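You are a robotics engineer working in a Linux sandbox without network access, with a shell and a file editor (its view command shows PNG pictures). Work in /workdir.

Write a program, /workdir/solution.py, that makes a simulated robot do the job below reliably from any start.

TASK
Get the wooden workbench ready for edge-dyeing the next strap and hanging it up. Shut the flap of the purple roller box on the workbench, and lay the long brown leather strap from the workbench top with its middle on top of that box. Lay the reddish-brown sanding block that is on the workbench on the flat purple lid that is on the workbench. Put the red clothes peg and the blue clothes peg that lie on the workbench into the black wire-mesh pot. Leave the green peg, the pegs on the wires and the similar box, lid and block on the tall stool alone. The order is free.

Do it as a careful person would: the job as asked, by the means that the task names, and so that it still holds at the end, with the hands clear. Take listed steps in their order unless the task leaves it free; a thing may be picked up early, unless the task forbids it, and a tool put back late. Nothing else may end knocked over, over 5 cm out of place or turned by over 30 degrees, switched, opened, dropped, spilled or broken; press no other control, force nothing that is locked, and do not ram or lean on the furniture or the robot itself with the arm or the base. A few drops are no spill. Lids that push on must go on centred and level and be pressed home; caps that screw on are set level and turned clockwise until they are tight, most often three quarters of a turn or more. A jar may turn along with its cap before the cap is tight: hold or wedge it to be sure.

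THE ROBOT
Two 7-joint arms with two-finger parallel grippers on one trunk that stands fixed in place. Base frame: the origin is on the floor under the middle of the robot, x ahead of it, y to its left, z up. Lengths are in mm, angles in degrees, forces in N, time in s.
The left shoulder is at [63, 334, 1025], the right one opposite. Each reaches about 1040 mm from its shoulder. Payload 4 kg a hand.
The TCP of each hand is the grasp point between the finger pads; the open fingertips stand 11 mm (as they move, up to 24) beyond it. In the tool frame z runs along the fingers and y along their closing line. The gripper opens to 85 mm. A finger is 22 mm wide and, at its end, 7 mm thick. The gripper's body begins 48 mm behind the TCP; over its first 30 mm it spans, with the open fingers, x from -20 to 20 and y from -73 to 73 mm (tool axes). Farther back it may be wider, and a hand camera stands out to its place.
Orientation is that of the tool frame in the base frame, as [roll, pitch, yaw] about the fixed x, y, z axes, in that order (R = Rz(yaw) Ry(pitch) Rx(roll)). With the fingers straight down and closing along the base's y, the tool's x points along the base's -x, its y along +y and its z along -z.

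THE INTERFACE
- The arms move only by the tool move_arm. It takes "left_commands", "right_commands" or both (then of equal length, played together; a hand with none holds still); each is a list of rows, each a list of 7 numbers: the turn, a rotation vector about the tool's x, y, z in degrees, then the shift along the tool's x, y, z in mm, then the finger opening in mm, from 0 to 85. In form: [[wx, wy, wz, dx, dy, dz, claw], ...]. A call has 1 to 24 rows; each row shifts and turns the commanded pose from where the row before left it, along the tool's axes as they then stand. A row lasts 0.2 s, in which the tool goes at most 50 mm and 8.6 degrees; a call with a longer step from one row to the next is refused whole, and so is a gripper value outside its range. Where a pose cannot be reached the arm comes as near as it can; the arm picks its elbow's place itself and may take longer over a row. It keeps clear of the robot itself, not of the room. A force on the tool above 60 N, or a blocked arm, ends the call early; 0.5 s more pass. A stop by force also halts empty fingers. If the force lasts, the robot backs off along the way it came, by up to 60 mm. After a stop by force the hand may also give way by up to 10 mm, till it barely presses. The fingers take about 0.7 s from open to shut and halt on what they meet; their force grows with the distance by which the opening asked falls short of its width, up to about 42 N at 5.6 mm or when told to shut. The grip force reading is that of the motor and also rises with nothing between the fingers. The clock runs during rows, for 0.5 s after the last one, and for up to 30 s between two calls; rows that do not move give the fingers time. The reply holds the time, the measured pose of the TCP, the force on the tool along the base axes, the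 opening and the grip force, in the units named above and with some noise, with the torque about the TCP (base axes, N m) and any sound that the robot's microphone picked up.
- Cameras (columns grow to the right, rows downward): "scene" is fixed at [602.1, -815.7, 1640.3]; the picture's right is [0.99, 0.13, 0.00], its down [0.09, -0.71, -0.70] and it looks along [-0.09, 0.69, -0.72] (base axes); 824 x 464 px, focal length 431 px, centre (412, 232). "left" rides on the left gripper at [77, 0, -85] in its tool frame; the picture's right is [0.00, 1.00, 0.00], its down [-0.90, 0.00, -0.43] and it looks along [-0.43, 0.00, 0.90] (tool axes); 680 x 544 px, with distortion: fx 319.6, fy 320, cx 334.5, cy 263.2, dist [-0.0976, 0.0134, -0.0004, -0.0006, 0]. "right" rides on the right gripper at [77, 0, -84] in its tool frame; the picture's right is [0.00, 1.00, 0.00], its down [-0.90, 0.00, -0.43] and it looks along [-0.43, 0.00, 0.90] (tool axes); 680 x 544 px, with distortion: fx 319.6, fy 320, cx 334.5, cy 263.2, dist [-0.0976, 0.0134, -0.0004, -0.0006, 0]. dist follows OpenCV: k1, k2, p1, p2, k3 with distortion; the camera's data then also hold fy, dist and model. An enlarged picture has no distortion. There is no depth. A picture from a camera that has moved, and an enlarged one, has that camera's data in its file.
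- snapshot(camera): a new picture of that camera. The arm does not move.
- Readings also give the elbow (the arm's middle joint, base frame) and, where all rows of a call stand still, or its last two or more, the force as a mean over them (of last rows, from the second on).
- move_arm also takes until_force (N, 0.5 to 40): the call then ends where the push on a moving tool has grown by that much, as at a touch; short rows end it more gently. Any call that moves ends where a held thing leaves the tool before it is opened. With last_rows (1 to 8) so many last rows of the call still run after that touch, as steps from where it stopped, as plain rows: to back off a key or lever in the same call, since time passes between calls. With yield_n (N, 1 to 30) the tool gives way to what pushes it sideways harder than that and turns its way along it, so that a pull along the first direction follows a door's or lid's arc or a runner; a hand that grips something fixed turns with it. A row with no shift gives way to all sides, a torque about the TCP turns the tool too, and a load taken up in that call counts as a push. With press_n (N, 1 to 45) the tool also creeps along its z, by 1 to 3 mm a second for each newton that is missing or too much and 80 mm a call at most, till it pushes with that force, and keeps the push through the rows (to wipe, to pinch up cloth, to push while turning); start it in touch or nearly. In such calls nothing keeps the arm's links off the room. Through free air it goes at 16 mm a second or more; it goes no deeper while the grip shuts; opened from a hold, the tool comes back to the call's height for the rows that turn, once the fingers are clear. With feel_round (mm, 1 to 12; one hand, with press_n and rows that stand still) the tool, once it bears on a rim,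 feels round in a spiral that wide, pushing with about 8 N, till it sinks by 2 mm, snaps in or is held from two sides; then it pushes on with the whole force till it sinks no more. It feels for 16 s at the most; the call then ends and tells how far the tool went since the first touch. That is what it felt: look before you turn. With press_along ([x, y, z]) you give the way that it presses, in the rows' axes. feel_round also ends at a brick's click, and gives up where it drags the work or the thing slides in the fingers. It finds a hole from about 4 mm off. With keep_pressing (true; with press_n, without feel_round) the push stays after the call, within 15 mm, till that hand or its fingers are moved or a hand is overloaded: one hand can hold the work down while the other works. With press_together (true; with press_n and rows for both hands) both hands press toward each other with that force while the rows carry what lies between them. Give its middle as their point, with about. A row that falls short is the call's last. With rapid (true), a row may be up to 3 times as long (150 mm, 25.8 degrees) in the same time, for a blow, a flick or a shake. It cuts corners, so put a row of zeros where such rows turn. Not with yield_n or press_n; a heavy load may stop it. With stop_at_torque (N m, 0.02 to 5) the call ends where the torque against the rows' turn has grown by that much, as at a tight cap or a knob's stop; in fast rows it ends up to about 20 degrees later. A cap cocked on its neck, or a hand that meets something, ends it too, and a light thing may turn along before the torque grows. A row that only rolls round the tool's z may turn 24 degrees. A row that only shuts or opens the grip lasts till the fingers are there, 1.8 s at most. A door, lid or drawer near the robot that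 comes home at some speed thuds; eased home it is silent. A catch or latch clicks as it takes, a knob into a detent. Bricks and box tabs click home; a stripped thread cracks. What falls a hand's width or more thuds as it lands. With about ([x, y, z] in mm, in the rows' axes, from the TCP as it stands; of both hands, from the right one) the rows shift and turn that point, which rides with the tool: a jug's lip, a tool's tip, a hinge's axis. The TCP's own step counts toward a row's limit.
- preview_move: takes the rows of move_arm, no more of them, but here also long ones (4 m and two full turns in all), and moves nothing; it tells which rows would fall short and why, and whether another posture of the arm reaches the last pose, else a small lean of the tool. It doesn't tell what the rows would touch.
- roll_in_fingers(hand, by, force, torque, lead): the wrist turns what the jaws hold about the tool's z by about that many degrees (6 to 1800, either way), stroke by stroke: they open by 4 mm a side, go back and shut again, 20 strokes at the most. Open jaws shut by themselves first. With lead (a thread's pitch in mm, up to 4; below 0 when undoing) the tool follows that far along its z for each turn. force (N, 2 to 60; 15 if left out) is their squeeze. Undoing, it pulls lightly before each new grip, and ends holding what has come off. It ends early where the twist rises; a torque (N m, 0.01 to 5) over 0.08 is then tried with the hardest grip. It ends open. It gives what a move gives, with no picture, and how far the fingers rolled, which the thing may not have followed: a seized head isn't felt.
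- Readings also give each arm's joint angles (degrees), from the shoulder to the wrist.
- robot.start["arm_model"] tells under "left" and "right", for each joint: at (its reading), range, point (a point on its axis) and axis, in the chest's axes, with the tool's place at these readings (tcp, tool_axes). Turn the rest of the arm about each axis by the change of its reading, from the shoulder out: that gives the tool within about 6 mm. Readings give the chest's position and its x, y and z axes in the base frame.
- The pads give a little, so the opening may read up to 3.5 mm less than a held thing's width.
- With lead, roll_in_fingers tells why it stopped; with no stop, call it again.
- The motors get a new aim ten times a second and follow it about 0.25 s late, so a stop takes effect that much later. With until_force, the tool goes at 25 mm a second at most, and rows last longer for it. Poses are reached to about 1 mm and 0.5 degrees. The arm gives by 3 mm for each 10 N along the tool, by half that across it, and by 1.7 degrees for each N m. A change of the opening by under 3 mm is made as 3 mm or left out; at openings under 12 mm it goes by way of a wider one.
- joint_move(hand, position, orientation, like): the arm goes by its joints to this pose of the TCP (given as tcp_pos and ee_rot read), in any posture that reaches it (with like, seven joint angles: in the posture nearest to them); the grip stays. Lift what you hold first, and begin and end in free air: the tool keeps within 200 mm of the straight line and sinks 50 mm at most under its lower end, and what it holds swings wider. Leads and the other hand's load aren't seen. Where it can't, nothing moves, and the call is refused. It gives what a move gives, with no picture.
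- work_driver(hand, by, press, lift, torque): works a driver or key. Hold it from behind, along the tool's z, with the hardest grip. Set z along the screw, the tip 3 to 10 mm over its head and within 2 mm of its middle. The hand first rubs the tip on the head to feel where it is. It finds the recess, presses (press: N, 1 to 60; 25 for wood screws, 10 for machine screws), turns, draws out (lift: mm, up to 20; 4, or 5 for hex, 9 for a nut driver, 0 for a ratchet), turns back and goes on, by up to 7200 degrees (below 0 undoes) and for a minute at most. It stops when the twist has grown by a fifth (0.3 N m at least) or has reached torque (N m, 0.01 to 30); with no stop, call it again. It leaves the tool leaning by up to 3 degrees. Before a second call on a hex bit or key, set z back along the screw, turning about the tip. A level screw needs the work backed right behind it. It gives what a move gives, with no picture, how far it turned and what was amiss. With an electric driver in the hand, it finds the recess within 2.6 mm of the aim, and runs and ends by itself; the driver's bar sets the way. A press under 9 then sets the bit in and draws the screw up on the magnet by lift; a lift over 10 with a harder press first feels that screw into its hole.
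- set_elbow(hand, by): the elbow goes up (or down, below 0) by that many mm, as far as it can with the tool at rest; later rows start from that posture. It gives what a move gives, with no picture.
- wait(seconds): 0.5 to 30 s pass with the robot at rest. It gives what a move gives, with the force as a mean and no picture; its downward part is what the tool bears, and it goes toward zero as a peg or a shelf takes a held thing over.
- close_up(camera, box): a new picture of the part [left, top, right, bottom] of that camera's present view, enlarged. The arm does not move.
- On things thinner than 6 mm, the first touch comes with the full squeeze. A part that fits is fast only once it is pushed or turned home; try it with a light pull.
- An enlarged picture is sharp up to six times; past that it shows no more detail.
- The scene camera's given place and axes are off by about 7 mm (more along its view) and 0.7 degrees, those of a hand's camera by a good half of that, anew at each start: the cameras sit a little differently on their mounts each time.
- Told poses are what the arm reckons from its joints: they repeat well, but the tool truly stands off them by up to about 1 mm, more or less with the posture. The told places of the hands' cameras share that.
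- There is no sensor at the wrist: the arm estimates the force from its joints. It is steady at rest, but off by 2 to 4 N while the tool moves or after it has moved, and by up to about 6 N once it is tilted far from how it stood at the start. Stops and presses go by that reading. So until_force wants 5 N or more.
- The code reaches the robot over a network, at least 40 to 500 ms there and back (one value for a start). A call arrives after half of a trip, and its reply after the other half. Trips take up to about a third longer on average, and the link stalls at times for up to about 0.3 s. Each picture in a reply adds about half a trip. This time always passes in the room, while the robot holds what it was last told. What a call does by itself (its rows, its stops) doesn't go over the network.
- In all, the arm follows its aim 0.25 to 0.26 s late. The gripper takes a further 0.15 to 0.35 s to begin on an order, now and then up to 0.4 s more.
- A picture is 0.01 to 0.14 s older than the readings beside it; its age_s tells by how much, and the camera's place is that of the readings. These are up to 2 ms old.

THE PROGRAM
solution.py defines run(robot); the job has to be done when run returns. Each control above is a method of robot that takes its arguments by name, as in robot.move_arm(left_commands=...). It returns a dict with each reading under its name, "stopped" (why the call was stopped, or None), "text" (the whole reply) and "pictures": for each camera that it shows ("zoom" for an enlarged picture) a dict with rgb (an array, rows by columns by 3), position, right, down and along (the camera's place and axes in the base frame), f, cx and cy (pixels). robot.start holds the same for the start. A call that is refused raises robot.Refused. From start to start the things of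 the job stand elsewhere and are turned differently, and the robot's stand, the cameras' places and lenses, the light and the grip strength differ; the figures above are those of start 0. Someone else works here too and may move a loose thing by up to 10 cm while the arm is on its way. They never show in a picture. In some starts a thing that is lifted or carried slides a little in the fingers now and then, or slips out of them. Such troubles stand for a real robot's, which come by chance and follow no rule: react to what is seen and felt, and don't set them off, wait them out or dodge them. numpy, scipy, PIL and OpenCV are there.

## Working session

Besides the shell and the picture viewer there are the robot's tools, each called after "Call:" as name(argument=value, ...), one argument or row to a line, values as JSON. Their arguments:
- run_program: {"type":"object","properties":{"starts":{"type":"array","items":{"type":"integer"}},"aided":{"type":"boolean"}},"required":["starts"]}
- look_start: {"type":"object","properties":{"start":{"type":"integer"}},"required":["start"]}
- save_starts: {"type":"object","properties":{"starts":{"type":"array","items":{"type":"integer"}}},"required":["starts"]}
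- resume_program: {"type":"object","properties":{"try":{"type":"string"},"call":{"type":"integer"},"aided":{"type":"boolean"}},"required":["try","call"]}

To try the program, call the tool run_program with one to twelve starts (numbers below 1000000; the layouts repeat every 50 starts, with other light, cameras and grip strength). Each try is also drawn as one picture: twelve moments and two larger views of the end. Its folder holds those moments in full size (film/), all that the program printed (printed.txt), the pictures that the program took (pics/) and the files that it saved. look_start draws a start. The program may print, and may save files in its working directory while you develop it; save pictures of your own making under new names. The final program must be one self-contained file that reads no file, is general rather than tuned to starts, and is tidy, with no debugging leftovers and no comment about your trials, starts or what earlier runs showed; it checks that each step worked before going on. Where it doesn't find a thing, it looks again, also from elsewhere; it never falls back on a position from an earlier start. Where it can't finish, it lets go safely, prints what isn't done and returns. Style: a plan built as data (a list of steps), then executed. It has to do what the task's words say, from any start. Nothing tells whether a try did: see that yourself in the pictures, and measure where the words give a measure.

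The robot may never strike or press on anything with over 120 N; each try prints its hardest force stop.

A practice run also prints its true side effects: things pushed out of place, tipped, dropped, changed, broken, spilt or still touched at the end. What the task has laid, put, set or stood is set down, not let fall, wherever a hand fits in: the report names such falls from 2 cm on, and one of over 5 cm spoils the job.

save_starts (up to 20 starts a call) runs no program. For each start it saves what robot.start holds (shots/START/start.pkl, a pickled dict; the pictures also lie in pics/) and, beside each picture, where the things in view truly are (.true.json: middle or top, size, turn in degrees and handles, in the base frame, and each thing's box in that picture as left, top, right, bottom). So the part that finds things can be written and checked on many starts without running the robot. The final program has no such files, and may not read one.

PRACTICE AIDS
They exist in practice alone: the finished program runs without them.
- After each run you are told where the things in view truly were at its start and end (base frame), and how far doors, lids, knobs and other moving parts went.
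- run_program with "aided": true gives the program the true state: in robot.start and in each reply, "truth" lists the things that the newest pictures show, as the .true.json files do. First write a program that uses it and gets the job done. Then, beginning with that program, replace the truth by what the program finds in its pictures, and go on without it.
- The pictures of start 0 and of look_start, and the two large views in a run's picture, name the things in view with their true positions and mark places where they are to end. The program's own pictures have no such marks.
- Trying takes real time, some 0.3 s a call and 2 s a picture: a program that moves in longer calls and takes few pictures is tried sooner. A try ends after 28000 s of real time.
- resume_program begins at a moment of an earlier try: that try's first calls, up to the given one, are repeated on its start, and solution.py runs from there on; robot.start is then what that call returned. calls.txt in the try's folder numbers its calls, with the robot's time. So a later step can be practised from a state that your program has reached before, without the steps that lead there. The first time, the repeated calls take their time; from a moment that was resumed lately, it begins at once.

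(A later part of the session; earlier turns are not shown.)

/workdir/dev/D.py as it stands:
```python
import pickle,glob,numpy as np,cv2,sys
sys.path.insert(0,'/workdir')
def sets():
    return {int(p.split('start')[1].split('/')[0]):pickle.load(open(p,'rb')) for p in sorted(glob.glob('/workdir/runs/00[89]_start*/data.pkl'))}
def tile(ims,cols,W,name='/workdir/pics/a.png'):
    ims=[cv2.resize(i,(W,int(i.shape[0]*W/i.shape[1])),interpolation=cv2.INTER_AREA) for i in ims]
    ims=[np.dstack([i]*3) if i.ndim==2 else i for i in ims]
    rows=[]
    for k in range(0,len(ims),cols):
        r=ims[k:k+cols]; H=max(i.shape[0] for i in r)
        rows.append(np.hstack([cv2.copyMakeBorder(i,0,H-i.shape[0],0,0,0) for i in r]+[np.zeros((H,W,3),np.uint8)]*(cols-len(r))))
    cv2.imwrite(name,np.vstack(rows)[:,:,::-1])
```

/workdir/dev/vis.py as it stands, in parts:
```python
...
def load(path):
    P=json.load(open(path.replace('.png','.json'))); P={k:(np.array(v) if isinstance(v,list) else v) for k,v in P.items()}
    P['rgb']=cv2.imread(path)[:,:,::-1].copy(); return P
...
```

```bash
cd /workdir && cat parts/30_views.py; sed -n 95,240p parts/35_things.py; sed -n 106,116p solution.py
```

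```text
# ---------------------------------------------------------------- pictures

CELL = 2.0                                  # side of a cell in a map of the bench
MAP_ORIGIN = np.array([250.0, -1000.0])
MAP_SHAPE = (450, 1000)
MAP_POINTS = MAP_ORIGIN + CELL * np.stack(np.indices(MAP_SHAPE), -1)

# Right halves of the fingers' backs, the pads and the slit between them, as the hand's camera sees them, with shades.
FINGERTIP_LOOKS = (([(10, 5), (12, 8), (13.3, 15)], 0), ([(5.5, 0.2), (6.4, 15)], 150), ([(0.5, 0.2), (0.6, 15)], 30))


def ramp(value, zero, one):
    return np.clip((value - zero) / (one - zero), 0, 1)


def map_value(cells, points):
    index = np.clip(np.round((points - MAP_ORIGIN) / CELL).astype(int), 0, np.subtract(MAP_SHAPE, 1))
    return cells[index[..., 0], index[..., 1]]


def disc(radius):
    return cv2.getStructuringElement(cv2.MORPH_ELLIPSE, (2 * int(radius) + 1,) * 2)


def fill_hull(image, pixels, value):
    cv2.fillConvexPoly(image, cv2.convexHull(np.round(pixels * 16).astype(np.int32)), value, shift=4)


class View:
    """A hand camera's picture, freed of distortion, with its pixels sorted by colour."""

    BORDER = 40

    def __init__(self, picture, pose, opening, mount_error, wood=None):
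        self.pose = pose
        self.eye = picture["position"] + tool_axes(pose) @ mount_error
        self.axes = np.array([picture["right"], picture["down"], picture["along"]], float)
        lens = np.array([[picture["f"], 0, picture["cx"]], [0, picture["fy"], picture["cy"]], [0, 0, 1]])
        self.lens = lens + [[0, 0, self.BORDER], [0, 0, self.BORDER], [0, 0, 0]]
        rows, columns = picture["rgb"].shape[:2]
        self.size = (columns + 2 * self.BORDER, rows + 2 * self.BORDER)
        u, v = cv2.initUndistortRectifyMap(lens, np.array(picture["dist"]), None, self.lens, self.size, cv2.CV_32F)
        self.rgb = cv2.remap(picture["rgb"].astype(np.float32), u, v, cv2.INTER_LINEAR)
        framed = (u > 2) & (u < columns - 3) & (v > 2) & (v < rows - 3)
        self.seen = (framed & ~self.own_fingers(opening)).astype(np.float32)
        self.tones, self.wood = self.tones_against_wood(wood)
        self.colours = self.sort_colours()

    def project(self, points):
        local = (points - self.eye) @ self.axes.T
        return (local[..., :2] / np.maximum(local[..., 2:], 5.0)) * np.diag(self.lens)[:2] + self.lens[:2, 2]

    def sample(self, image, points):
        pixels = self.project(points)
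        return ndimage.map_coordinates(image, [pixels[..., 1], pixels[..., 0]], order=1)

    def flatten(self, image, z):
        """The image as a map of the level plane at height z."""
        plane = np.array([[0, CELL, 0], [CELL, 0, 0], [*MAP_ORIGIN, z] - self.eye]).T
        return cv2.warpPerspective(image, self.lens @ self.axes @ plane, MAP_SHAPE[::-1],
                                   flags=cv2.INTER_LINEAR | cv2.WARP_INVERSE_MAP)

    def as_if_at(self, pose):
        """The same picture as if taken with the hand at another pose: right for whatever rides in the hand."""
        turn = tool_axes(pose) @ tool_axes(self.pose).T
        view = copy.copy(self)
        view.pose, view.eye, view.axes = pose, pose[:3] + turn @ (self.eye - self.pose[:3]), self.axes @ turn.T
        return view

    def without(self, pixels):
        """The same view with the hull of these pixels blanked out."""
        mask = np.ones_like(self.seen)
        fill_hull(mask, pixels, 0)
        mask = cv2.erode(mask, disc(10))
        view = copy.copy(self)
        view.seen, view.colours = self.seen * mask, {name: share * mask for name, share in self.colours.items()}
        return view

    def own_fingers(self, opening):
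        half, short = opening / 2, tip_shortfall(opening)
        pad = grid([-11, 11], [half, half + 8], [-short, -short - 38])
        joint = np.r_[grid([-12, 12], [half + 4, half + 13], [-short - 18, -short - 45]), pad[1::2]]
        links = np.r_[grid([-18, 19], [half + 2, half + 22], [-short - 38]), grid([14], [half + 34], [-short - 46]),
                      grid([20], [5, 75], [-84])]
        body = grid([-20, 19], [-45, 45], [-72, -90])
        mask = np.zeros(self.size[::-1], np.uint8)
        for part, side in itertools.product((pad, joint, links, body), (-1, 1)):
            fill_hull(mask, self.project(self.pose[:3] + (part * [1, side, 1]) @ tool_axes(self.pose).T), 1)
        return cv2.dilate(mask, disc(6)) > 0

    def mount_error(self):
        """How the camera sits off its told place, from where the shut fingertips show against the bare bench."""
        axes = tool_axes(self.pose)
        edge = self.pose[:3] + axes @ [11, 0, 0]
        scale = np.diag(self.lens)[:2] / ((edge - self.eye) @ self.axes[2])
        pattern, origin, reach = np.ones((48, 81), np.uint8) * 255, np.array([40, 12]), 35
        for outline, shade in FINGERTIP_LOOKS:
            fill_hull(pattern, origin + scale * np.r_[outline, np.multiply(outline, [-1, 1])], shade)
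        left, top = np.round(self.project(edge)).astype(int) - origin - reach
        window = self.tones[top:top + pattern.shape[0] + 2 * reach, left:left + pattern.shape[1] + 2 * reach, 2]
        _, best, _, at = cv2.minMaxLoc(cv2.matchTemplate(window, pattern.astype(np.float32), cv2.TM_CCOEFF_NORMED))
        if best < 0.65:
            raise Trouble("the fingertips do not stand out against the bench")
        shift = (origin + [left, top] + at - self.project(edge)) / scale
        return -shift @ self.axes[:2] @ axes

    def tones_against_wood(self, wood):
        """Redness, blueness and lightness of each pixel, as logarithms, less those of the bench's wood; and these.

        A camera whose tone of wood is not known yet must have the bench in most of its picture's upper half.
        """
        r, g, b = cv2.split(np.log(cv2.GaussianBlur(self.rgb, (0, 0), 0.7) + 10))
        tones, seen, half = np.dstack([r - g, b - g, g]), self.seen > 0, self.size[1] // 2
        if wood is None:
            wood = np.median(tones[:half][seen[:half]], axis=0)
        alike = seen & (abs(tones - wood) < [0.1, 0.14, 0.7]).all(-1)
        if alike.sum() < 2000:
            raise Trouble("the bench is not in view")
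        wood = np.median(tones[alike], axis=0)
        return tones - wood, wood

    def sort_colours(self):
        red, blue, light = cv2.split(self.tones)
        colours = {
            "wood": ramp(red, 0.13, 0.07) * ramp(blue, 0.16, 0.09) * ramp(red, -0.13, -0.08) * ramp(light, -1.5, -1.1),
            "grey": ramp(blue, 0.09, 0.16) * ramp(red, 0.02, -0.04) * ramp(blue, 0.48, 0.38),
            "purple": ramp(red, -0.05, 0.02) * ramp(blue - 0.45 * red, 0.2, 0.28),
            "salmon": ramp(red, 0.04, 0.11) * ramp(blue - 0.2 * red, 0.04, 0.09) * ramp(blue - 0.45 * red, 0.26, 0.18),
            "leather": ramp(red + 0.8 * blue, 0.06, 0.11) * ramp(red, -0.05, -0.01) * ramp(red + blue, 0.42, 0.32)
            * ramp(light, -0.05, -0.18),
            "red": ramp(red + 0.5 * light, 0.02, 0.18) * ramp(red, 0.15, 0.35) * ramp(blue - 0.3 * red, 0.3, 0.2),
            "blue": ramp(blue + 0.12 * np.minimum(light, 0), 0.26, 0.4) * ramp(red - 0.05 * blue, 0.0, -0.07),
        }
        return {name: share * self.seen for name, share in colours.items()}
        low = np.clip(pixels.min(0) - margin, 0, np.subtract(view.size, 1)).astype(int)
        high = np.clip(pixels.max(0) + margin + 2, low + 1, view.size).astype(int)
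        labels = np.zeros((high - low)[::-1], np.uint8)
        for number, outline in enumerate(np.split(pixels - low, self.splits), 1):
            fill_hull(labels, outline, number if self.kind.parts[number - 1].shows else 0)
        return np.s_[low[1]:high[1], low[0]:high[0]], labels

    def score(self, views, place):
        total = 0.0
        for view in views:
            window, labels = self.paint(view, place)
            for number, evidence in enumerate(self.evidence[view], 1):
                if evidence is not None:
                    total += evidence[window][labels == number].sum()
        return total

    def quality(self, view, place):
        """Near 1 where the outline is filled with the right colours and the kind's own colour ends there."""
        margin = 3 + int(10 * view.lens[0, 0] / norm(view.eye - at_height(place[:2], self.floor)))
        window, labels = self.paint(view, place, margin)
        fringe = (cv2.dilate(labels, disc(margin)) > 0) & (cv2.dilate(labels, disc(2)) == 0)
        seen, own = view.seen[window], view.colours[self.kind.colour][window]
        return self.score([view], place) / (seen[labels > 0].sum() + 1) - own[fringe].sum() / (seen[fringe].sum() + 1)

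    def climb(self, views, place):
        moves = np.r_[np.eye(3), -np.eye(3)][[0, 1, 3, 4] if self.kind.symmetry == 0 else slice(None)]
        best = self.score(views, place)
        for stride in (8, 4, 2, 1, 0.5):
            for _ in range(6):
                before = best
                for move in stride * moves:
                    trial = place + [*turned(move[:2], place[2]), move[2]]
                    score = self.score(views, trial)
                    if score > best:
                        best, place = score, trial
                if best == before:
                    break
        return place

    def fit(self, guess, any_turn=False, least_seen=0.4):
        """The best place near a guess, with its quality."""
        views = [view for view in self.evidence if self.share_seen(view, guess) > least_seen]
        if not views:
            return guess, -1.0
        starts = [guess]
        if any_turn and self.kind.symmetry:
            turns = [guess + [0, 0, angle] for angle in np.arange(0, self.kind.symmetry, 15)]
            scores = np.array([self.score(views, place) for place in turns])
            peaks = np.flatnonzero((scores >= np.roll(scores, 1)) & (scores >= np.roll(scores, -1)))
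            starts = [turns[i] for i in sorted(peaks, key=lambda i: -scores[i])[:4]]
        place = max((self.climb(views, start) for start in starts), key=lambda p: self.score(views, p))
        return place, np.mean(sorted(self.quality(view, place) for view in views)[(len(views) - 1) // 2:])

    def search(self, allowed):
        """The best place among the patches of the kind's colour in the allowed cells, with its quality."""
        body = self.kind.parts[-1 if self.kind is POT else 0].corners
        shares = mosaic(self.evidence, self.kind.colour, self.floor + body[:, 2].max())
        radius = norm(body[:, :2]).max()
        patches = cv2.GaussianBlur(shares * allowed, (0, 0), 0.7 * radius / CELL)
        found = [(np.zeros(3), -1.0)]
        for _ in range(5):
            cell = np.unravel_index(np.argmax(patches), MAP_SHAPE)
            if patches[cell] < 0.04:
                break
            place, quality = self.fit(np.append(MAP_POINTS[cell], 0.0), any_turn=True)
            if map_value(allowed, place[:2]):
                found.append((place, quality))
            cv2.circle(patches, (int(cell[1]), int(cell[0])), int(1.6 * radius / CELL), 0, -1)
        return max(found, key=lambda result: result[1])


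def mosaic(views, colour, z):
    """For each cell of the level plane at z, the share of the views that see this colour there."""
    shares = sum(view.flatten(view.colours[colour], z) for view in views)
    return shares / np.maximum(sum(view.flatten(view.seen, z) for view in views), 0.5)


def measure_height(pairs):
    """Height of the level plane on which the wood's grain agrees between the two views of each pair."""
    def grain(view, z):
        light = view.flatten(view.tones[..., 2], z)
        wood = cv2.erode(view.flatten(view.colours["wood"], z), disc(5))
        return np.clip(cv2.GaussianBlur(light, (0, 0), 1) - cv2.GaussianBlur(light, (0, 0), 4), -0.05, 0.05) * wood

    def agreement(z):
        return sum(float((grain(a, z) * grain(b, z)).sum()) for a, b in pairs)

    rough = max(np.arange(700.0, 920.0, 4.0), key=agreement)
    return max(rough + np.arange(-3, 3.1, 0.5), key=agreement)


def find_top(views, z):
    """The cells of the bench top: the hull of the largest stretch of wood, without the beams that join it."""
    top = (mosaic(views, "wood", z) > 0.7).astype(np.uint8)
    top = cv2.morphologyEx(top, cv2.MORPH_OPEN, np.ones((9, 9)))
    top = cv2.morphologyEx(top, cv2.MORPH_CLOSE, np.ones((21, 21)), borderValue=0)
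    top = cv2.morphologyEx(top, cv2.MORPH_OPEN, np.ones((41, 41)))
    labels, count = ndimage.label(top)
    if count == 0:
        raise Trouble("the bench is not in view")
    fill_hull(top, np.argwhere(labels == np.argmax(np.bincount(labels[top > 0])))[:, ::-1], 2)
    return top == 2


def best_path(merit, side_costs):
    """The rows and columns of the best-paying path down a table; it may begin and end in any row."""
    reach = len(side_costs) // 2
    totals = np.zeros((len(merit) + 1, merit.shape[1] + 2 * reach))
    for row, gains in enumerate(np.pad(merit, ((0, 0), (reach, reach)), constant_values=-np.inf)):
        totals[row + 1] = np.maximum(gains + ndimage.grey_dilation(totals[row], structure=-side_costs), 0)
    row, column = np.unravel_index(totals.argmax(), totals.shape)
    path = []
    while totals[row, column] > 0:
        row -= 1
        path.append((row, column - reach))
        column += np.argmax(totals[row, column - reach:column + reach + 1] - side_costs) - reach
    return np.array(path[::-1], int).reshape(-1, 2).T


def trace_strap(views, z, allowed):
    """The centre line of what shows of the strap, from right to left, a point every few millimetres."""
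    brown = ((mosaic(views, "leather", z) > 0.45) & allowed).astype(np.uint8)
    narrow = cv2.morphologyEx(brown, cv2.MORPH_TOPHAT, disc(STRAP_WIDTH / CELL))
    narrow = cv2.morphologyEx(narrow, cv2.MORPH_OPEN, disc(1))
    points = MAP_POINTS[narrow > 0]
    if len(points) < 300:
        return None
    angle = max(range(0, 180, 5), key=lambda a: np.histogram(turned(points, -a)[:, 1], range(-1600, 1600, 40))[0].max())
    frame = np.append(np.median(points, axis=0), angle)
    stations, sideways = np.arange(-800, 800, CELL), np.arange(-300.0, 300.0)
    cells = map_value(narrow, to_bench(frame, np.stack(np.meshgrid(stations, sideways, indexing="ij"), -1)))
    filled = ndimage.uniform_filter1d(cells.astype(float), int(STRAP_WIDTH), axis=1)
    rows, columns = best_path(filled - 0.3, 0.03 * np.arange(-3, 4) ** 2)
    if len(rows) < 50:
        return None
    return to_bench(frame, np.c_[stations[rows], ndimage.gaussian_filter1d(sideways[columns], 5)])
    return np.concatenate([fingertip_corners(opening)] + fingers + rings + fittings)


def hand_at(poses, opening):
    return poses[..., None, :3] + hand_points(opening) @ tool_axes(poses).swapaxes(-1, -2)

# ---------------------------------------------------------------- arms

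class Arms:
    """Moves the hands through poses and keeps the latest readings."""
```

```bash
cd /workdir && cat > build.sh <<'EOF'
#!/bin/sh
cd /workdir; python3 - <<'PY'
import glob
open('solution.py','w').write('\n\n\n'.join(open(f).read().strip('\n') for f in sorted(glob.glob('parts/[0-9]*.py')))+'\n')
PY
if [ "$1" != final ]; then cat dev/debug.py $1 >> solution.py; fi
python3 -m py_compile solution.py && wc -l solution.py
EOF
./build.sh final; cp solution.py dev/final_v2.py; grep -n -E "open\(|pickle|truth|start [0-9]" solution.py
```

```text
1569 solution.py
```

Call:
run_program(
  starts=[30,31,32,33,34,35,36,37,38,39],
)

```text
start 30: the program ran to its end; ended at 315 s after 166 calls; force stops 0; side effects: none; picture: runs/035_start30/film.png
truly, at the start (base frame, mm): sanding block middle [701.0, 276.0, 808.0], turned 86.0 degrees; roller box lid middle [631.0, 145.0, 810.0], turned -10.0 degrees; clothes peg middle [690.0, -229.0, 806.0], turned -44.0 degrees; pen pot middle [516.0, -363.0, 849.0], turned 141.0 degrees; clothes peg middle [690.0, -349.0, 806.0], turned -44.0 degrees; roller box flap middle [595.0, 32.0, 858.0], turned to 115.0 degrees (shut 0.0, open 115.0); 19 mm leather strap middle [786.0, 35.0, 801.0], its own corners [[770.0, -121.0, 801.0], [804.0, -405.0, 801.0], [804.0, 475.0, 801.0], [785.0, 475.0, 801.0]], 100% lying open; roller box middle [544.0, -8.0, 816.0], turned -135.0 degrees; dye roller middle [529.0, -25.0, 821.0], turned to -0.0 degrees (shut 0.0, open 360.0); 19 mm dyed strap middle [367.0, 970.0, 933.0], its own corners [[360.0, 964.0, 541.0], [375.0, 976.0, 541.0], [376.0, 969.0, 1326.0], [357.0, 969.0, 1326.0]], 2% lying open
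truly, at the end (base frame, mm): sanding block middle [631.0, 146.0, 828.0], turned -10.0 degrees; roller box lid middle [631.0, 145.0, 810.0], turned -10.0 degrees; clothes peg middle [522.0, -364.0, 821.0], turned -172.0 degrees; pen pot middle [514.0, -364.0, 849.0], turned 140.0 degrees; clothes peg middle [510.0, -364.0, 810.0], turned -163.0 degrees; roller box flap middle [567.0, 3.0, 831.0], turned to -0.0 degrees (shut 0.0, open 115.0); 19 mm leather strap middle [555.0, -11.0, 809.0], its own corners [[556.0, -162.0, 803.0], [611.0, -443.0, 801.0], [524.0, 423.0, 801.0], [505.0, 421.0, 801.0]], 100% lying open; roller box middle [545.0, -9.0, 816.0], turned -135.0 degrees; peg jaw middle [526.0, -366.0, 818.0], turned to -0.0 degrees (shut 0.0, open 27.0); peg jaw middle [516.0, -366.0, 810.0], turned to -0.0 degrees (shut 0.0, open 27.0)
truly, parts that move: roller box flap turns from 0 (shut) to 115 (open) degrees: 115 at the start, -0 to 115 on the way, -0 at the end; dye roller turns from 0 (shut) to 360 (open) degrees: -0 at the start, -2 to 5.1 on the way, 5.1 at the end; peg jaw turns from 0 (shut) to 27 (open) degrees: -0 at the start, -0 to -0 on the way, -0 at the end; peg jaw turns from 0 (shut) to 27 (open) degrees: -0 at the start, -0 to -0 on the way, -0 at the end; peg jaw turns from 0 (shut) to 27 (open) degrees: -0 at the start, -0 to -0 on the way, -0 at the end; buckle prong turns from 0 (shut) to 170 (open) degrees: -0 at the start, -0 to -0 on the way, -0 at the end; peg jaw turns from 0 (shut) to 27 (open) degrees: -0 at the start, -0 to -0 on the way, -0 at the end; desk fan speed dial turns from 0 (shut) to 120 (open) degrees: 0 at the start, 0 to 0 on the way, 0 at the end
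all steps are done

start 31: the program ran to its end; ended at 333 s after 165 calls; force stops 0; side effects: none; picture: runs/035_start31/film.png
truly, at the start (base frame, mm): sanding block middle [657.0, 330.0, 808.0], turned 26.0 degrees; roller box lid middle [712.0, 197.0, 810.0], turned 80.0 degrees; clothes peg middle [790.0, -179.0, 806.0], turned -44.0 degrees; pen pot middle [638.0, -241.0, 849.0], turned 122.0 degrees; clothes peg middle [790.0, -299.0, 806.0], turned -44.0 degrees; roller box flap middle [745.0, -15.0, 858.0], turned to 115.0 degrees (shut 0.0, open 115.0); 19 mm leather strap middle [886.0, 85.0, 801.0], its own corners [[870.0, -71.0, 801.0], [904.0, -355.0, 801.0], [904.0, 525.0, 801.0], [885.0, 525.0, 801.0]], 100% lying open; roller box middle [744.0, 50.0, 816.0], turned 98.0 degrees
truly, at the end (base frame, mm): sanding block middle [712.0, 204.0, 828.0], turned 81.0 degrees; roller box lid middle [712.0, 197.0, 810.0], turned 80.0 degrees; clothes peg middle [638.0, -240.0, 823.0], turned -78.0 degrees; pen pot middle [638.0, -241.0, 849.0], turned 122.0 degrees; clothes peg middle [637.0, -243.0, 810.0], turned -67.0 degrees; roller box flap middle [740.0, 26.0, 831.0], turned to -0.0 degrees (shut 0.0, open 115.0); 19 mm leather strap middle [748.0, 58.0, 816.0], its own corners [[767.0, -93.0, 802.0], [857.0, -364.0, 801.0], [667.0, 484.0, 801.0], [649.0, 479.0, 801.0]], 100% lying open; roller box middle [744.0, 50.0, 816.0], turned 98.0 degrees
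truly, parts that move: roller box flap turns from 0 (shut) to 115 (open) degrees: 115 at the start, -0 to 115 on the way, -0 at the end; dye roller turns from 0 (shut) to 360 (open) degrees: -0 at the start, -1.7 to 6 on the way, -1.7 at the end; peg jaw turns from 0 (shut) to 27 (open) degrees: -0 at the start, -0 to -0 on the way, -0 at the end; peg jaw turns from 0 (shut) to 27 (open) degrees: -0 at the start, -0 to -0 on the way, -0 at the end; peg jaw turns from 0 (shut) to 27 (open) degrees: -0 at the start, -0 to -0 on the way, -0 at the end; buckle prong turns from 0 (shut) to 170 (open) degrees: -0 at the start, -0 to -0 on the way, -0 at the end; desk fan vanes turns from 0 (shut) to 180 (open) degrees: 0 at the start, 0 to 0 on the way, 0 at the end; peg jaw turns from 0 (shut) to 27 (open) degrees: -0 at the start, -0 to -0 on the way, -0 at the end
all steps are done

start 32: the program ran to its end; ended at 400 s after 172 calls; force stops 0; side effects: none; picture: runs/035_start32/film.png
truly, at the start (base frame, mm): sanding block middle [730.0, 330.0, 808.0], turned 5.0 degrees; roller box lid middle [650.0, 200.0, 810.0], turned 0.0 degrees; clothes peg middle [790.0, -179.0, 806.0], turned -44.0 degrees; pen pot middle [711.0, -439.0, 849.0], turned 108.0 degrees; clothes peg middle [790.0, -299.0, 806.0], turned -45.0 degrees; roller box flap middle [742.0, 1.0, 858.0], turned to 115.0 degrees (shut 0.0, open 115.0); 19 mm leather strap middle [886.0, 85.0, 801.0], its own corners [[870.0, -71.0, 801.0], [904.0, -355.0, 801.0], [904.0, 525.0, 801.0], [885.0, 525.0, 801.0]], 100% lying open; roller box middle [718.0, 61.0, 816.0], turned 118.0 degrees
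truly, at the end (base frame, mm): sanding block middle [647.0, 199.0, 828.0], turned -134.0 degrees; roller box lid middle [650.0, 200.0, 810.0], turned 0.0 degrees; clothes peg middle [708.0, -446.0, 823.0], turned 41.0 degrees; pen pot middle [711.0, -439.0, 849.0], turned 108.0 degrees; clothes peg middle [709.0, -442.0, 810.0], turned -21.0 degrees; roller box flap middle [723.0, 36.0, 831.0], turned to -0.0 degrees (shut 0.0, open 115.0); 19 mm leather strap middle [724.0, 55.0, 809.0], its own corners [[690.0, -92.0, 803.0], [665.0, -376.0, 801.0], [795.0, 484.0, 801.0], [776.0, 486.0, 801.0]], 100% lying open; roller box middle [719.0, 61.0, 816.0], turned 118.0 degrees; peg jaw middle [713.0, -443.0, 823.0], turned to -0.0 degrees (shut 0.0, open 27.0); peg jaw middle [714.0, -443.0, 810.0], turned to -0.0 degrees (shut 0.0, open 27.0)
truly, parts that move: roller box flap turns from 0 (shut) to 115 (open) degrees: 115 at the start, -0 to 115 on the way, -0 at the end; dye roller turns from 0 (shut) to 360 (open) degrees: -0 at the start, -12.7 to 2.5 on the way, -12.7 at the end; peg jaw turns from 0 (shut) to 27 (open) degrees: -0 at the start, -0 to -0 on the way, -0 at the end; peg jaw turns from 0 (shut) to 27 (open) degrees: -0 at the start, -0 to -0 on the way, -0 at the end; peg jaw turns from 0 (shut) to 27 (open) degrees: -0 at the start, -0 to -0 on the way, -0 at the end; desk fan vanes turns from 0 (shut) to 180 (open) degrees: 0 at the start, 0 to 0 on the way, 0 at the end; peg jaw turns from 0 (shut) to 27 (open) degrees: -0 at the start, -0 to -0 on the way, -0 at the end; peg jaw turns from 0 (shut) to 27 (open) degrees: -0 at the start, -0 to -0 on the way, -0 at the end
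all steps are done

start 33: the program ran to its end; ended at 331 s after 166 calls; force stops 0; side effects: none; picture: runs/035_start33/film.png
truly, at the start (base frame, mm): sanding block middle [694.0, 149.0, 808.0], turned 138.0 degrees; roller box lid middle [571.0, 387.0, 810.0], turned -160.0 degrees; clothes peg middle [690.0, -229.0, 806.0], turned -43.0 degrees; pen pot middle [572.0, -420.0, 849.0], turned 170.0 degrees; clothes peg middle [690.0, -349.0, 806.0], turned -45.0 degrees; roller box flap middle [589.0, -91.0, 858.0], turned to 115.0 degrees (shut 0.0, open 115.0); 19 mm leather strap middle [786.0, 35.0, 801.0], its own corners [[770.0, -121.0, 801.0], [804.0, -405.0, 801.0], [804.0, 475.0, 801.0], [785.0, 475.0, 801.0]], 100% lying open; roller box middle [535.0, -127.0, 816.0], turned -140.0 degrees; dye roller middle [518.0, -143.0, 821.0], turned to -0.0 degrees (shut 0.0, open 360.0)
truly, at the end (base frame, mm): sanding block middle [575.0, 389.0, 828.0], turned -161.0 degrees; roller box lid middle [571.0, 387.0, 810.0], turned -160.0 degrees; clothes peg middle [570.0, -419.0, 823.0], turned -2.0 degrees; pen pot middle [572.0, -420.0, 849.0], turned 170.0 degrees; clothes peg middle [573.0, -420.0, 810.0], turned 4.0 degrees; roller box flap middle [560.0, -116.0, 831.0], turned to -0.0 degrees (shut 0.0, open 115.0); 19 mm leather strap middle [533.0, -137.0, 810.0], its own corners [[499.0, -284.0, 803.0], [489.0, -569.0, 801.0], [605.0, 292.0, 801.0], [586.0, 294.0, 801.0]], 100% lying open; roller box middle [537.0, -126.0, 816.0], turned -140.0 degrees; peg jaw middle [576.0, -420.0, 823.0], turned to -0.0 degrees (shut 0.0, open 27.0); peg jaw middle [578.0, -421.0, 810.0], turned to -0.0 degrees (shut 0.0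, open 27.0)
truly, parts that move: roller box flap turns from 0 (shut) to 115 (open) degrees: 115 at the start, -0 to 115 on the way, -0 at the end; dye roller turns from 0 (shut) to 360 (open) degrees: -0 at the start, -3.9 to 27.7 on the way, 27.7 at the end; peg jaw turns from 0 (shut) to 27 (open) degrees: -0 at the start, -0 to -0 on the way, -0 at the end; peg jaw turns from 0 (shut) to 27 (open) degrees: -0 at the start, -0 to -0 on the way, -0 at the end; desk fan vanes turns from 0 (shut) to 180 (open) degrees: 0 at the start, 0 to 0 on the way, 0 at the end; peg jaw turns from 0 (shut) to 27 (open) degrees: -0 at the start, -0 to -0 on the way, -0 at the end; peg jaw turns from 0 (shut) to 27 (open) degrees: -0 at the start, -0 to -0 on the way, -0 at the end; buckle prong turns from 0 (shut) to 170 (open) degrees: -0 at the start, -0 to -0 on the way, -0 at the end
all steps are done

start 34: the program ran to its end; ended at 348 s after 168 calls; force stops 0; side effects: none; picture: runs/035_start34/film.png
truly, at the start (base frame, mm): sanding block middle [656.0, 458.0, 808.0], turned -10.0 degrees; roller box lid middle [621.0, 252.0, 810.0], turned 116.0 degrees; clothes peg middle [740.0, -179.0, 806.0], turned -43.0 degrees; pen pot middle [609.0, -20.0, 849.0], turned -170.0 degrees; clothes peg middle [740.0, -299.0, 806.0], turned -44.0 degrees; roller box flap middle [756.0, 40.0, 858.0], turned to 115.0 degrees (shut 0.0, open 115.0); 19 mm leather strap middle [836.0, 85.0, 801.0], its own corners [[820.0, -71.0, 801.0], [854.0, -355.0, 801.0], [854.0, 525.0, 801.0], [835.0, 525.0, 801.0]], 100% lying open; roller box middle [755.0, -25.0, 816.0], turned -84.0 degrees; peg jaw middle [745.0, -180.0, 806.0], turned to -0.0 degrees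 (shut 0.0, open 27.0); peg jaw middle [745.0, -300.0, 806.0], turned to -0.0 degrees (shut 0.0, open 27.0); dye roller middle [758.0, -48.0, 821.0], turned to -0.0 degrees (shut 0.0, open 360.0)
truly, at the end (base frame, mm): sanding block middle [621.0, 254.0, 828.0], turned -64.0 degrees; roller box lid middle [621.0, 252.0, 810.0], turned 116.0 degrees; clothes peg middle [610.0, -23.0, 823.0], turned -159.0 degrees; pen pot middle [609.0, -20.0, 849.0], turned -170.0 degrees; clothes peg middle [608.0, -22.0, 810.0], turned 173.0 degrees; roller box flap middle [760.0, 0.0, 831.0], turned to -0.0 degrees (shut 0.0, open 115.0); 19 mm leather strap middle [759.0, -10.0, 809.0], its own corners [[748.0, -160.0, 803.0], [769.0, -445.0, 801.0], [766.0, 424.0, 801.0], [747.0, 423.0, 801.0]], 100% lying open; roller box middle [755.0, -25.0, 816.0], turned -84.0 degrees
truly, parts that move: roller box flap turns from 0 (shut) to 115 (open) degrees: 115 at the start, -0 to 115 on the way, -0 at the end; peg jaw turns from 0 (shut) to 27 (open) degrees: -0 at the start, -0 to -0 on the way, -0 at the end; peg jaw turns from 0 (shut) to 27 (open) degrees: -0 at the start, -0 to -0 on the way, -0 at the end; dye roller turns from 0 (shut) to 360 (open) degrees: -0 at the start, -0.1 to 3.9 on the way, 3.9 at the end; peg jaw turns from 0 (shut) to 27 (open) degrees: -0 at the start, -0 to -0 on the way, -0 at the end; buckle prong turns from 0 (shut) to 170 (open) degrees: -0 at the start, -0 to -0 on the way, -0 at the end; buckle prong turns from 0 (shut) to 170 (open) degrees: -0 at the start, -0 to -0 on the way, -0 at the end; peg jaw turns from 0 (shut) to 27 (open) degrees: -0 at the start, -0 to -0 on the way, -0 at the end
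all steps are done

start 35: the program ran to its end; ended at 410 s after 173 calls; force stops 0; side effects: none; picture: runs/035_start35/film.png
truly, at the start (base frame, mm): sanding block middle [735.0, 106.0, 808.0], turned 57.0 degrees; roller box lid middle [606.0, 416.0, 810.0], turned -171.0 degrees; clothes peg middle [740.0, -179.0, 806.0], turned -44.0 degrees; pen pot middle [573.0, -326.0, 849.0], turned -163.0 degrees; clothes peg middle [740.0, -299.0, 806.0], turned -45.0 degrees; roller box flap middle [536.0, 82.0, 858.0], turned to 115.0 degrees (shut 0.0, open 115.0); 19 mm leather strap middle [836.0, 85.0, 801.0], its own corners [[820.0, -71.0, 801.0], [854.0, -355.0, 801.0], [854.0, 525.0, 801.0], [835.0, 525.0, 801.0]], 100% lying open; roller box middle [601.0, 76.0, 816.0], turned 1.0 degrees; dye roller middle [624.0, 78.0, 821.0], turned to -0.0 degrees (shut 0.0, open 360.0)
truly, at the end (base frame, mm): sanding block middle [612.0, 417.0, 828.0], turned 9.0 degrees; roller box lid middle [606.0, 416.0, 810.0], turned -171.0 degrees; clothes peg middle [585.0, -323.0, 818.0], turned -166.0 degrees; pen pot middle [573.0, -326.0, 849.0], turned -163.0 degrees; clothes peg middle [567.0, -330.0, 810.0], turned -172.0 degrees; roller box flap middle [576.0, 83.0, 831.0], turned to -0.0 degrees (shut 0.0, open 115.0); 19 mm leather strap middle [605.0, 80.0, 815.0], its own corners [[608.0, -70.0, 803.0], [673.0, -348.0, 801.0], [572.0, 500.0, 806.0], [553.0, 498.0, 806.0]], 100% lying open; roller box middle [600.0, 76.0, 816.0], turned 1.0 degrees; peg jaw middle [572.0, -331.0, 810.0], turned to -0.0 degrees (shut 0.0, open 27.0); peg jaw middle [585.0, -326.0, 813.0], turned to -0.0 degrees (shut 0.0, open 27.0)
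truly, parts that move: roller box flap turns from 0 (shut) to 115 (open) degrees: 115 at the start, -0 to 115 on the way, -0 at the end; dye roller turns from 0 (shut) to 360 (open) degrees: -0 at the start, -10 to 0.1 on the way, -10 at the end; peg jaw turns from 0 (shut) to 27 (open) degrees: -0 at the start, -0 to -0 on the way, -0 at the end; peg jaw turns from 0 (shut) to 27 (open) degrees: -0 at the start, -0 to -0 on the way, -0 at the end; desk fan vanes turns from 0 (shut) to 180 (open) degrees: 0 at the start, 0 to 0 on the way, 0 at the end; peg jaw turns from 0 (shut) to 27 (open) degrees: -0 at the start, -0 to -0 on the way, -0 at the end; desk fan speed dial turns from 0 (shut) to 120 (open) degrees: 0 at the start, 0 to 0 on the way, 0 at the end; peg jaw turns from 0 (shut) to 27 (open) degrees: -0 at the start, -0 to -0 on the way, -0 at the end
all steps are done

start 36: the program ran to its end; ended at 367 s after 168 calls; force stops 0; side effects: none; picture: runs/035_start36/film.png
truly, at the start (base frame, mm): sanding block middle [752.0, 316.0, 808.0], turned 112.0 degrees; roller box lid middle [695.0, 51.0, 810.0], turned -9.0 degrees; clothes peg middle [790.0, -229.0, 806.0], turned -43.0 degrees; pen pot middle [737.0, -505.0, 849.0], turned -46.0 degrees; clothes peg middle [790.0, -349.0, 806.0], turned -45.0 degrees; roller box flap middle [732.0, -140.0, 858.0], turned to 115.0 degrees (shut 0.0, open 115.0); 19 mm leather strap middle [886.0, 35.0, 801.0], its own corners [[870.0, -121.0, 801.0], [904.0, -405.0, 801.0], [904.0, 475.0, 801.0], [885.0, 475.0, 801.0]], 100% lying open; roller box middle [688.0, -93.0, 816.0], turned 140.0 degrees; dye roller middle [670.0, -79.0, 821.0], turned to -0.0 degrees (shut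 0.0, open 360.0)
truly, at the end (base frame, mm): sanding block middle [696.0, 49.0, 828.0], turned 171.0 degrees; roller box lid middle [695.0, 51.0, 810.0], turned -9.0 degrees; clothes peg middle [749.0, -505.0, 824.0], turned -155.0 degrees; pen pot middle [737.0, -506.0, 849.0], turned -45.0 degrees; clothes peg middle [741.0, -507.0, 810.0], turned -159.0 degrees; roller box flap middle [703.0, -113.0, 831.0], turned to -0.0 degrees (shut 0.0, open 115.0); 19 mm leather strap middle [695.0, -97.0, 814.0], its own corners [[666.0, -246.0, 802.0], [666.0, -531.0, 801.0], [748.0, 333.0, 801.0], [730.0, 334.0, 801.0]], 100% lying open; roller box middle [690.0, -92.0, 816.0], turned 140.0 degrees; peg jaw middle [754.0, -505.0, 823.0], turned to -0.0 degrees (shut 0.0, open 27.0)
truly, parts that move: roller box flap turns from 0 (shut) to 115 (open) degrees: 115 at the start, -0 to 115 on the way, -0 at the end; dye roller turns from 0 (shut) to 360 (open) degrees: -0 at the start, -0 to 0.3 on the way, 0.3 at the end; peg jaw turns from 0 (shut) to 27 (open) degrees: -0 at the start, -0 to -0 on the way, -0 at the end; peg jaw turns from 0 (shut) to 27 (open) degrees: -0 at the start, -0 to -0 on the way, -0 at the end; peg jaw turns from 0 (shut) to 27 (open) degrees: -0 at the start, -0 to -0 on the way, -0 at the end; desk fan vanes turns from 0 (shut) to 180 (open) degrees: 0 at the start, 0 to 0 on the way, 0 at the end; peg jaw turns from 0 (shut) to 27 (open) degrees: -0 at the start, -0 to -0 on the way, -0 at the end; peg jaw turns from 0 (shut) to 27 (open) degrees: -0 at the start, -0 to -0 on the way, -0 at the end
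all steps are done

start 37: the program ran to its end; ended at 381 s after 171 calls; force stops 0; side effects: none; picture: runs/035_start37/film.png
truly, at the start (base frame, mm): sanding block middle [712.0, 478.0, 808.0], turned 70.0 degrees; roller box lid middle [703.0, 225.0, 810.0], turned -159.0 degrees; clothes peg middle [790.0, -179.0, 806.0], turned -43.0 degrees; pen pot middle [642.0, -448.0, 849.0], turned -44.0 degrees; clothes peg middle [790.0, -299.0, 806.0], turned -44.0 degrees; roller box flap middle [708.0, 103.0, 858.0], turned to 115.0 degrees (shut 0.0, open 115.0); 19 mm leather strap middle [886.0, 85.0, 801.0], its own corners [[870.0, -71.0, 801.0], [904.0, -355.0, 801.0], [904.0, 525.0, 801.0], [885.0, 525.0, 801.0]], 100% lying open; roller box middle [706.0, 38.0, 816.0], turned -85.0 degrees
truly, at the end (base frame, mm): sanding block middle [703.0, 227.0, 828.0], turned 22.0 degrees; roller box lid middle [703.0, 225.0, 810.0], turned -159.0 degrees; clothes peg middle [657.0, -458.0, 830.0], turned 173.0 degrees; pen pot middle [642.0, -448.0, 849.0], turned -44.0 degrees; clothes peg middle [639.0, -446.0, 819.0], turned -172.0 degrees; roller box flap middle [712.0, 62.0, 831.0], turned to -0.0 degrees (shut 0.0, open 115.0); 19 mm leather strap middle [711.0, 41.0, 815.0], its own corners [[708.0, -109.0, 802.0], [747.0, -393.0, 801.0], [696.0, 474.0, 801.0], [677.0, 471.0, 801.0]], 100% lying open; roller box middle [706.0, 38.0, 816.0], turned -85.0 degrees; peg jaw middle [655.0, -456.0, 825.0], turned to -0.0 degrees (shut 0.0, open 27.0); peg jaw middle [639.0, -446.0, 814.0], turned to -0.0 degrees (shut 0.0, open 27.0)
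truly, parts that move: roller box flap turns from 0 (shut) to 115 (open) degrees: 115 at the start, -0 to 115 on the way, -0 at the end; dye roller turns from 0 (shut) to 360 (open) degrees: -0 at the start, -4.4 to 7.9 on the way, 7.9 at the end; peg jaw turns from 0 (shut) to 27 (open) degrees: -0 at the start, -0 to -0 on the way, -0 at the end; peg jaw turns from 0 (shut) to 27 (open) degrees: -0 at the start, -0 to -0 on the way, -0 at the end; peg jaw turns from 0 (shut) to 27 (open) degrees: -0 at the start, -0 to -0 on the way, -0 at the end; peg jaw turns from 0 (shut) to 27 (open) degrees: -0 at the start, -0 to -0 on the way, -0 at the end; peg jaw turns from 0 (shut) to 27 (open) degrees: -0 at the start, -0 to -0 on the way, -0 at the end; peg jaw turns from 0 (shut) to 27 (open) degrees: -0 at the start, -0 to -0 on the way, -0 at the end
all steps are done

start 38: the program ran to its end; ended at 333 s after 171 calls; force stops 0; side effects: none; picture: runs/035_start38/film.png
truly, at the start (base frame, mm): sanding block middle [682.0, 454.0, 808.0], turned -30.0 degrees; roller box lid middle [604.0, 130.0, 810.0], turned 130.0 degrees; clothes peg middle [690.0, -179.0, 806.0], turned -44.0 degrees; pen pot middle [562.0, -310.0, 849.0], turned 126.0 degrees; clothes peg middle [690.0, -299.0, 806.0], turned -44.0 degrees; roller box flap middle [709.0, 39.0, 858.0], turned to 115.0 degrees (shut 0.0, open 115.0); 19 mm leather strap middle [786.0, 85.0, 801.0], its own corners [[770.0, -71.0, 801.0], [804.0, -355.0, 801.0], [804.0, 525.0, 801.0], [785.0, 525.0, 801.0]], 100% lying open; roller box middle [704.0, -26.0, 816.0], turned -88.0 degrees; peg jaw middle [695.0, -180.0, 806.0], turned to -0.0 degrees (shut 0.0, open 27.0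); peg jaw middle [695.0, -300.0, 806.0], turned to -0.0 degrees (shut 0.0, open 27.0)
truly, at the end (base frame, mm): sanding block middle [608.0, 129.0, 828.0], turned -50.0 degrees; roller box lid middle [604.0, 130.0, 810.0], turned 130.0 degrees; clothes peg middle [563.0, -311.0, 823.0], turned -16.0 degrees; pen pot middle [562.0, -310.0, 849.0], turned 126.0 degrees; clothes peg middle [564.0, -310.0, 810.0], turned -11.0 degrees; roller box flap middle [711.0, -2.0, 831.0], turned to -0.0 degrees (shut 0.0, open 115.0); 19 mm leather strap middle [710.0, -36.0, 809.0], its own corners [[703.0, -187.0, 801.0], [743.0, -469.0, 801.0], [703.0, 399.0, 801.0], [685.0, 397.0, 801.0]], 100% lying open; roller box middle [704.0, -26.0, 816.0], turned -88.0 degrees; peg jaw middle [568.0, -311.0, 823.0], turned to -0.0 degrees (shut 0.0, open 27.0); peg jaw middle [569.0, -310.0, 810.0], turned to -0.0 degrees (shut 0.0, open 27.0)
truly, parts that move: roller box flap turns from 0 (shut) to 115 (open) degrees: 115 at the start, -0 to 115 on the way, -0 at the end; peg jaw turns from 0 (shut) to 27 (open) degrees: -0 at the start, -0 to -0 on the way, -0 at the end; peg jaw turns from 0 (shut) to 27 (open) degrees: -0 at the start, -0 to -0 on the way, -0 at the end; dye roller turns from 0 (shut) to 360 (open) degrees: -0 at the start, -0.1 to 2.4 on the way, 2.4 at the end; peg jaw turns from 0 (shut) to 27 (open) degrees: -0 at the start, -0 to -0 on the way, -0 at the end; buckle prong turns from 0 (shut) to 170 (open) degrees: -0 at the start, -0 to -0 on the way, -0 at the end; desk fan speed dial turns from 0 (shut) to 120 (open) degrees: 0 at the start, 0 to 0 on the way, 0 at the end; peg jaw turns from 0 (shut) to 27 (open) degrees: -0 at the start, -0 to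 -0 on the way, -0 at the end
all steps are done

start 39: the program ran to its end; ended at 424 s after 187 calls; force stops 0; side effects: none; picture: runs/035_start39/film.png
truly, at the start (base frame, mm): sanding block middle [591.0, 511.0, 808.0], turned -38.0 degrees; roller box lid middle [623.0, 174.0, 810.0], turned -159.0 degrees; clothes peg middle [740.0, -129.0, 806.0], turned -44.0 degrees; pen pot middle [556.0, -237.0, 849.0], turned -16.0 degrees; clothes peg middle [740.0, -249.0, 806.0], turned -45.0 degrees; roller box flap middle [734.0, 47.0, 858.0], turned to 115.0 degrees (shut 0.0, open 115.0); 19 mm leather strap middle [836.0, 135.0, 801.0], its own corners [[820.0, -21.0, 801.0], [854.0, -305.0, 801.0], [854.0, 575.0, 801.0], [835.0, 575.0, 801.0]], 100% lying open; roller box middle [674.0, 22.0, 816.0], turned -150.0 degrees
truly, at the end (base frame, mm): sanding block middle [622.0, 170.0, 828.0], turned 38.0 degrees; roller box lid middle [623.0, 174.0, 810.0], turned -159.0 degrees; clothes peg middle [549.0, -247.0, 821.0], turned 11.0 degrees; pen pot middle [556.0, -239.0, 849.0], turned -15.0 degrees; clothes peg middle [561.0, -237.0, 810.0], turned 52.0 degrees; roller box flap middle [699.0, 27.0, 831.0], turned to -0.0 degrees (shut 0.0, open 115.0); 19 mm leather strap middle [682.0, 27.0, 815.0], its own corners [[692.0, -123.0, 802.0], [756.0, -402.0, 801.0], [620.0, 456.0, 801.0], [602.0, 452.0, 801.0]], 100% lying open; roller box middle [675.0, 22.0, 816.0], turned -150.0 degrees; peg jaw middle [554.0, -246.0, 823.0], turned to -0.0 degrees (shut 0.0, open 27.0); peg jaw middle [566.0, -239.0, 810.0], turned to -0.0 degrees (shut 0.0, open 27.0)
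truly, parts that move: roller box flap turns from 0 (shut) to 115 (open) degrees: 115 at the start, -0 to 115 on the way, -0 at the end; dye roller turns from 0 (shut) to 360 (open) degrees: -0 at the start, -0 to -0 on the way, -0 at the end; peg jaw turns from 0 (shut) to 27 (open) degrees: -0 at the start, -0 to -0 on the way, -0 at the end; peg jaw turns from 0 (shut) to 27 (open) degrees: -0 at the start, -0 to -0 on the way, -0 at the end; desk fan vanes turns from 0 (shut) to 180 (open) degrees: 0 at the start, 0 to 0 on the way, 0 at the end; buckle prong turns from 0 (shut) to 170 (open) degrees: -0 at the start, -0 to -0 on the way, -0 at the end; peg jaw turns from 0 (shut) to 27 (open) degrees: -0 at the start, -0 to -0 on the way, -0 at the end; peg jaw turns from 0 (shut) to 27 (open) degrees: -0 at the start, -0 to -0 on the way, -0 at the end
all steps are done
```

```bash
cd /workdir && ls runs/035_start30/pics | tail -8; ls runs/035_start30/pics | wc -l; cat > dev/e.py <<'EOF'
import sys,glob,json,cv2,numpy as np
sys.path.insert(0,'/workdir/dev')
from D import tile
run=sys.argv[1]; ims=[]
for a in sys.argv[2:]:
    s,x,y=map(int,a.split(','))
    best=None
    fs=[f for f in sorted(glob.glob(f'/workdir/runs/{run}_start{s}/pics/*.png')) if 'scene' not in f][-6:]
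    for f in fs:
        c=json.load(open(f[:-4]+'.json')); L=np.array([c['right'],c['down'],c['along']])@(np.array([x,y,830])-c['position']); uv=L[:2]/L[2]*c['f']+[c['cx'],c['cy']]
        k=abs(L[0]/L[2])+.5*abs(L[1]/L[2]+.2)
        if best is None or k<best[0]: best=(k,f,uv)
    im=cv2.imread(best[1])[:,:,::-1]; v=int(np.clip(best[2][1]-110,0,544-220)); im=im[v:v+220].copy()
    cv2.putText(im,str(s),(5,25),0,.9,(255,255,0),2); ims.append(im)
tile(ims,2,680)
EOF
python3 dev/e.py 035 30,545,-9 31,744,50 32,719,61 33,537,-126 34,755,-25 35,600,76 36,690,-92 37,706,38 38,704,-26 39,675,22
```

```text
193_left.json
193_left.png
194_right.json
194_right.png
196_left.json
196_left.png
197_right.json
197_right.png
106
```

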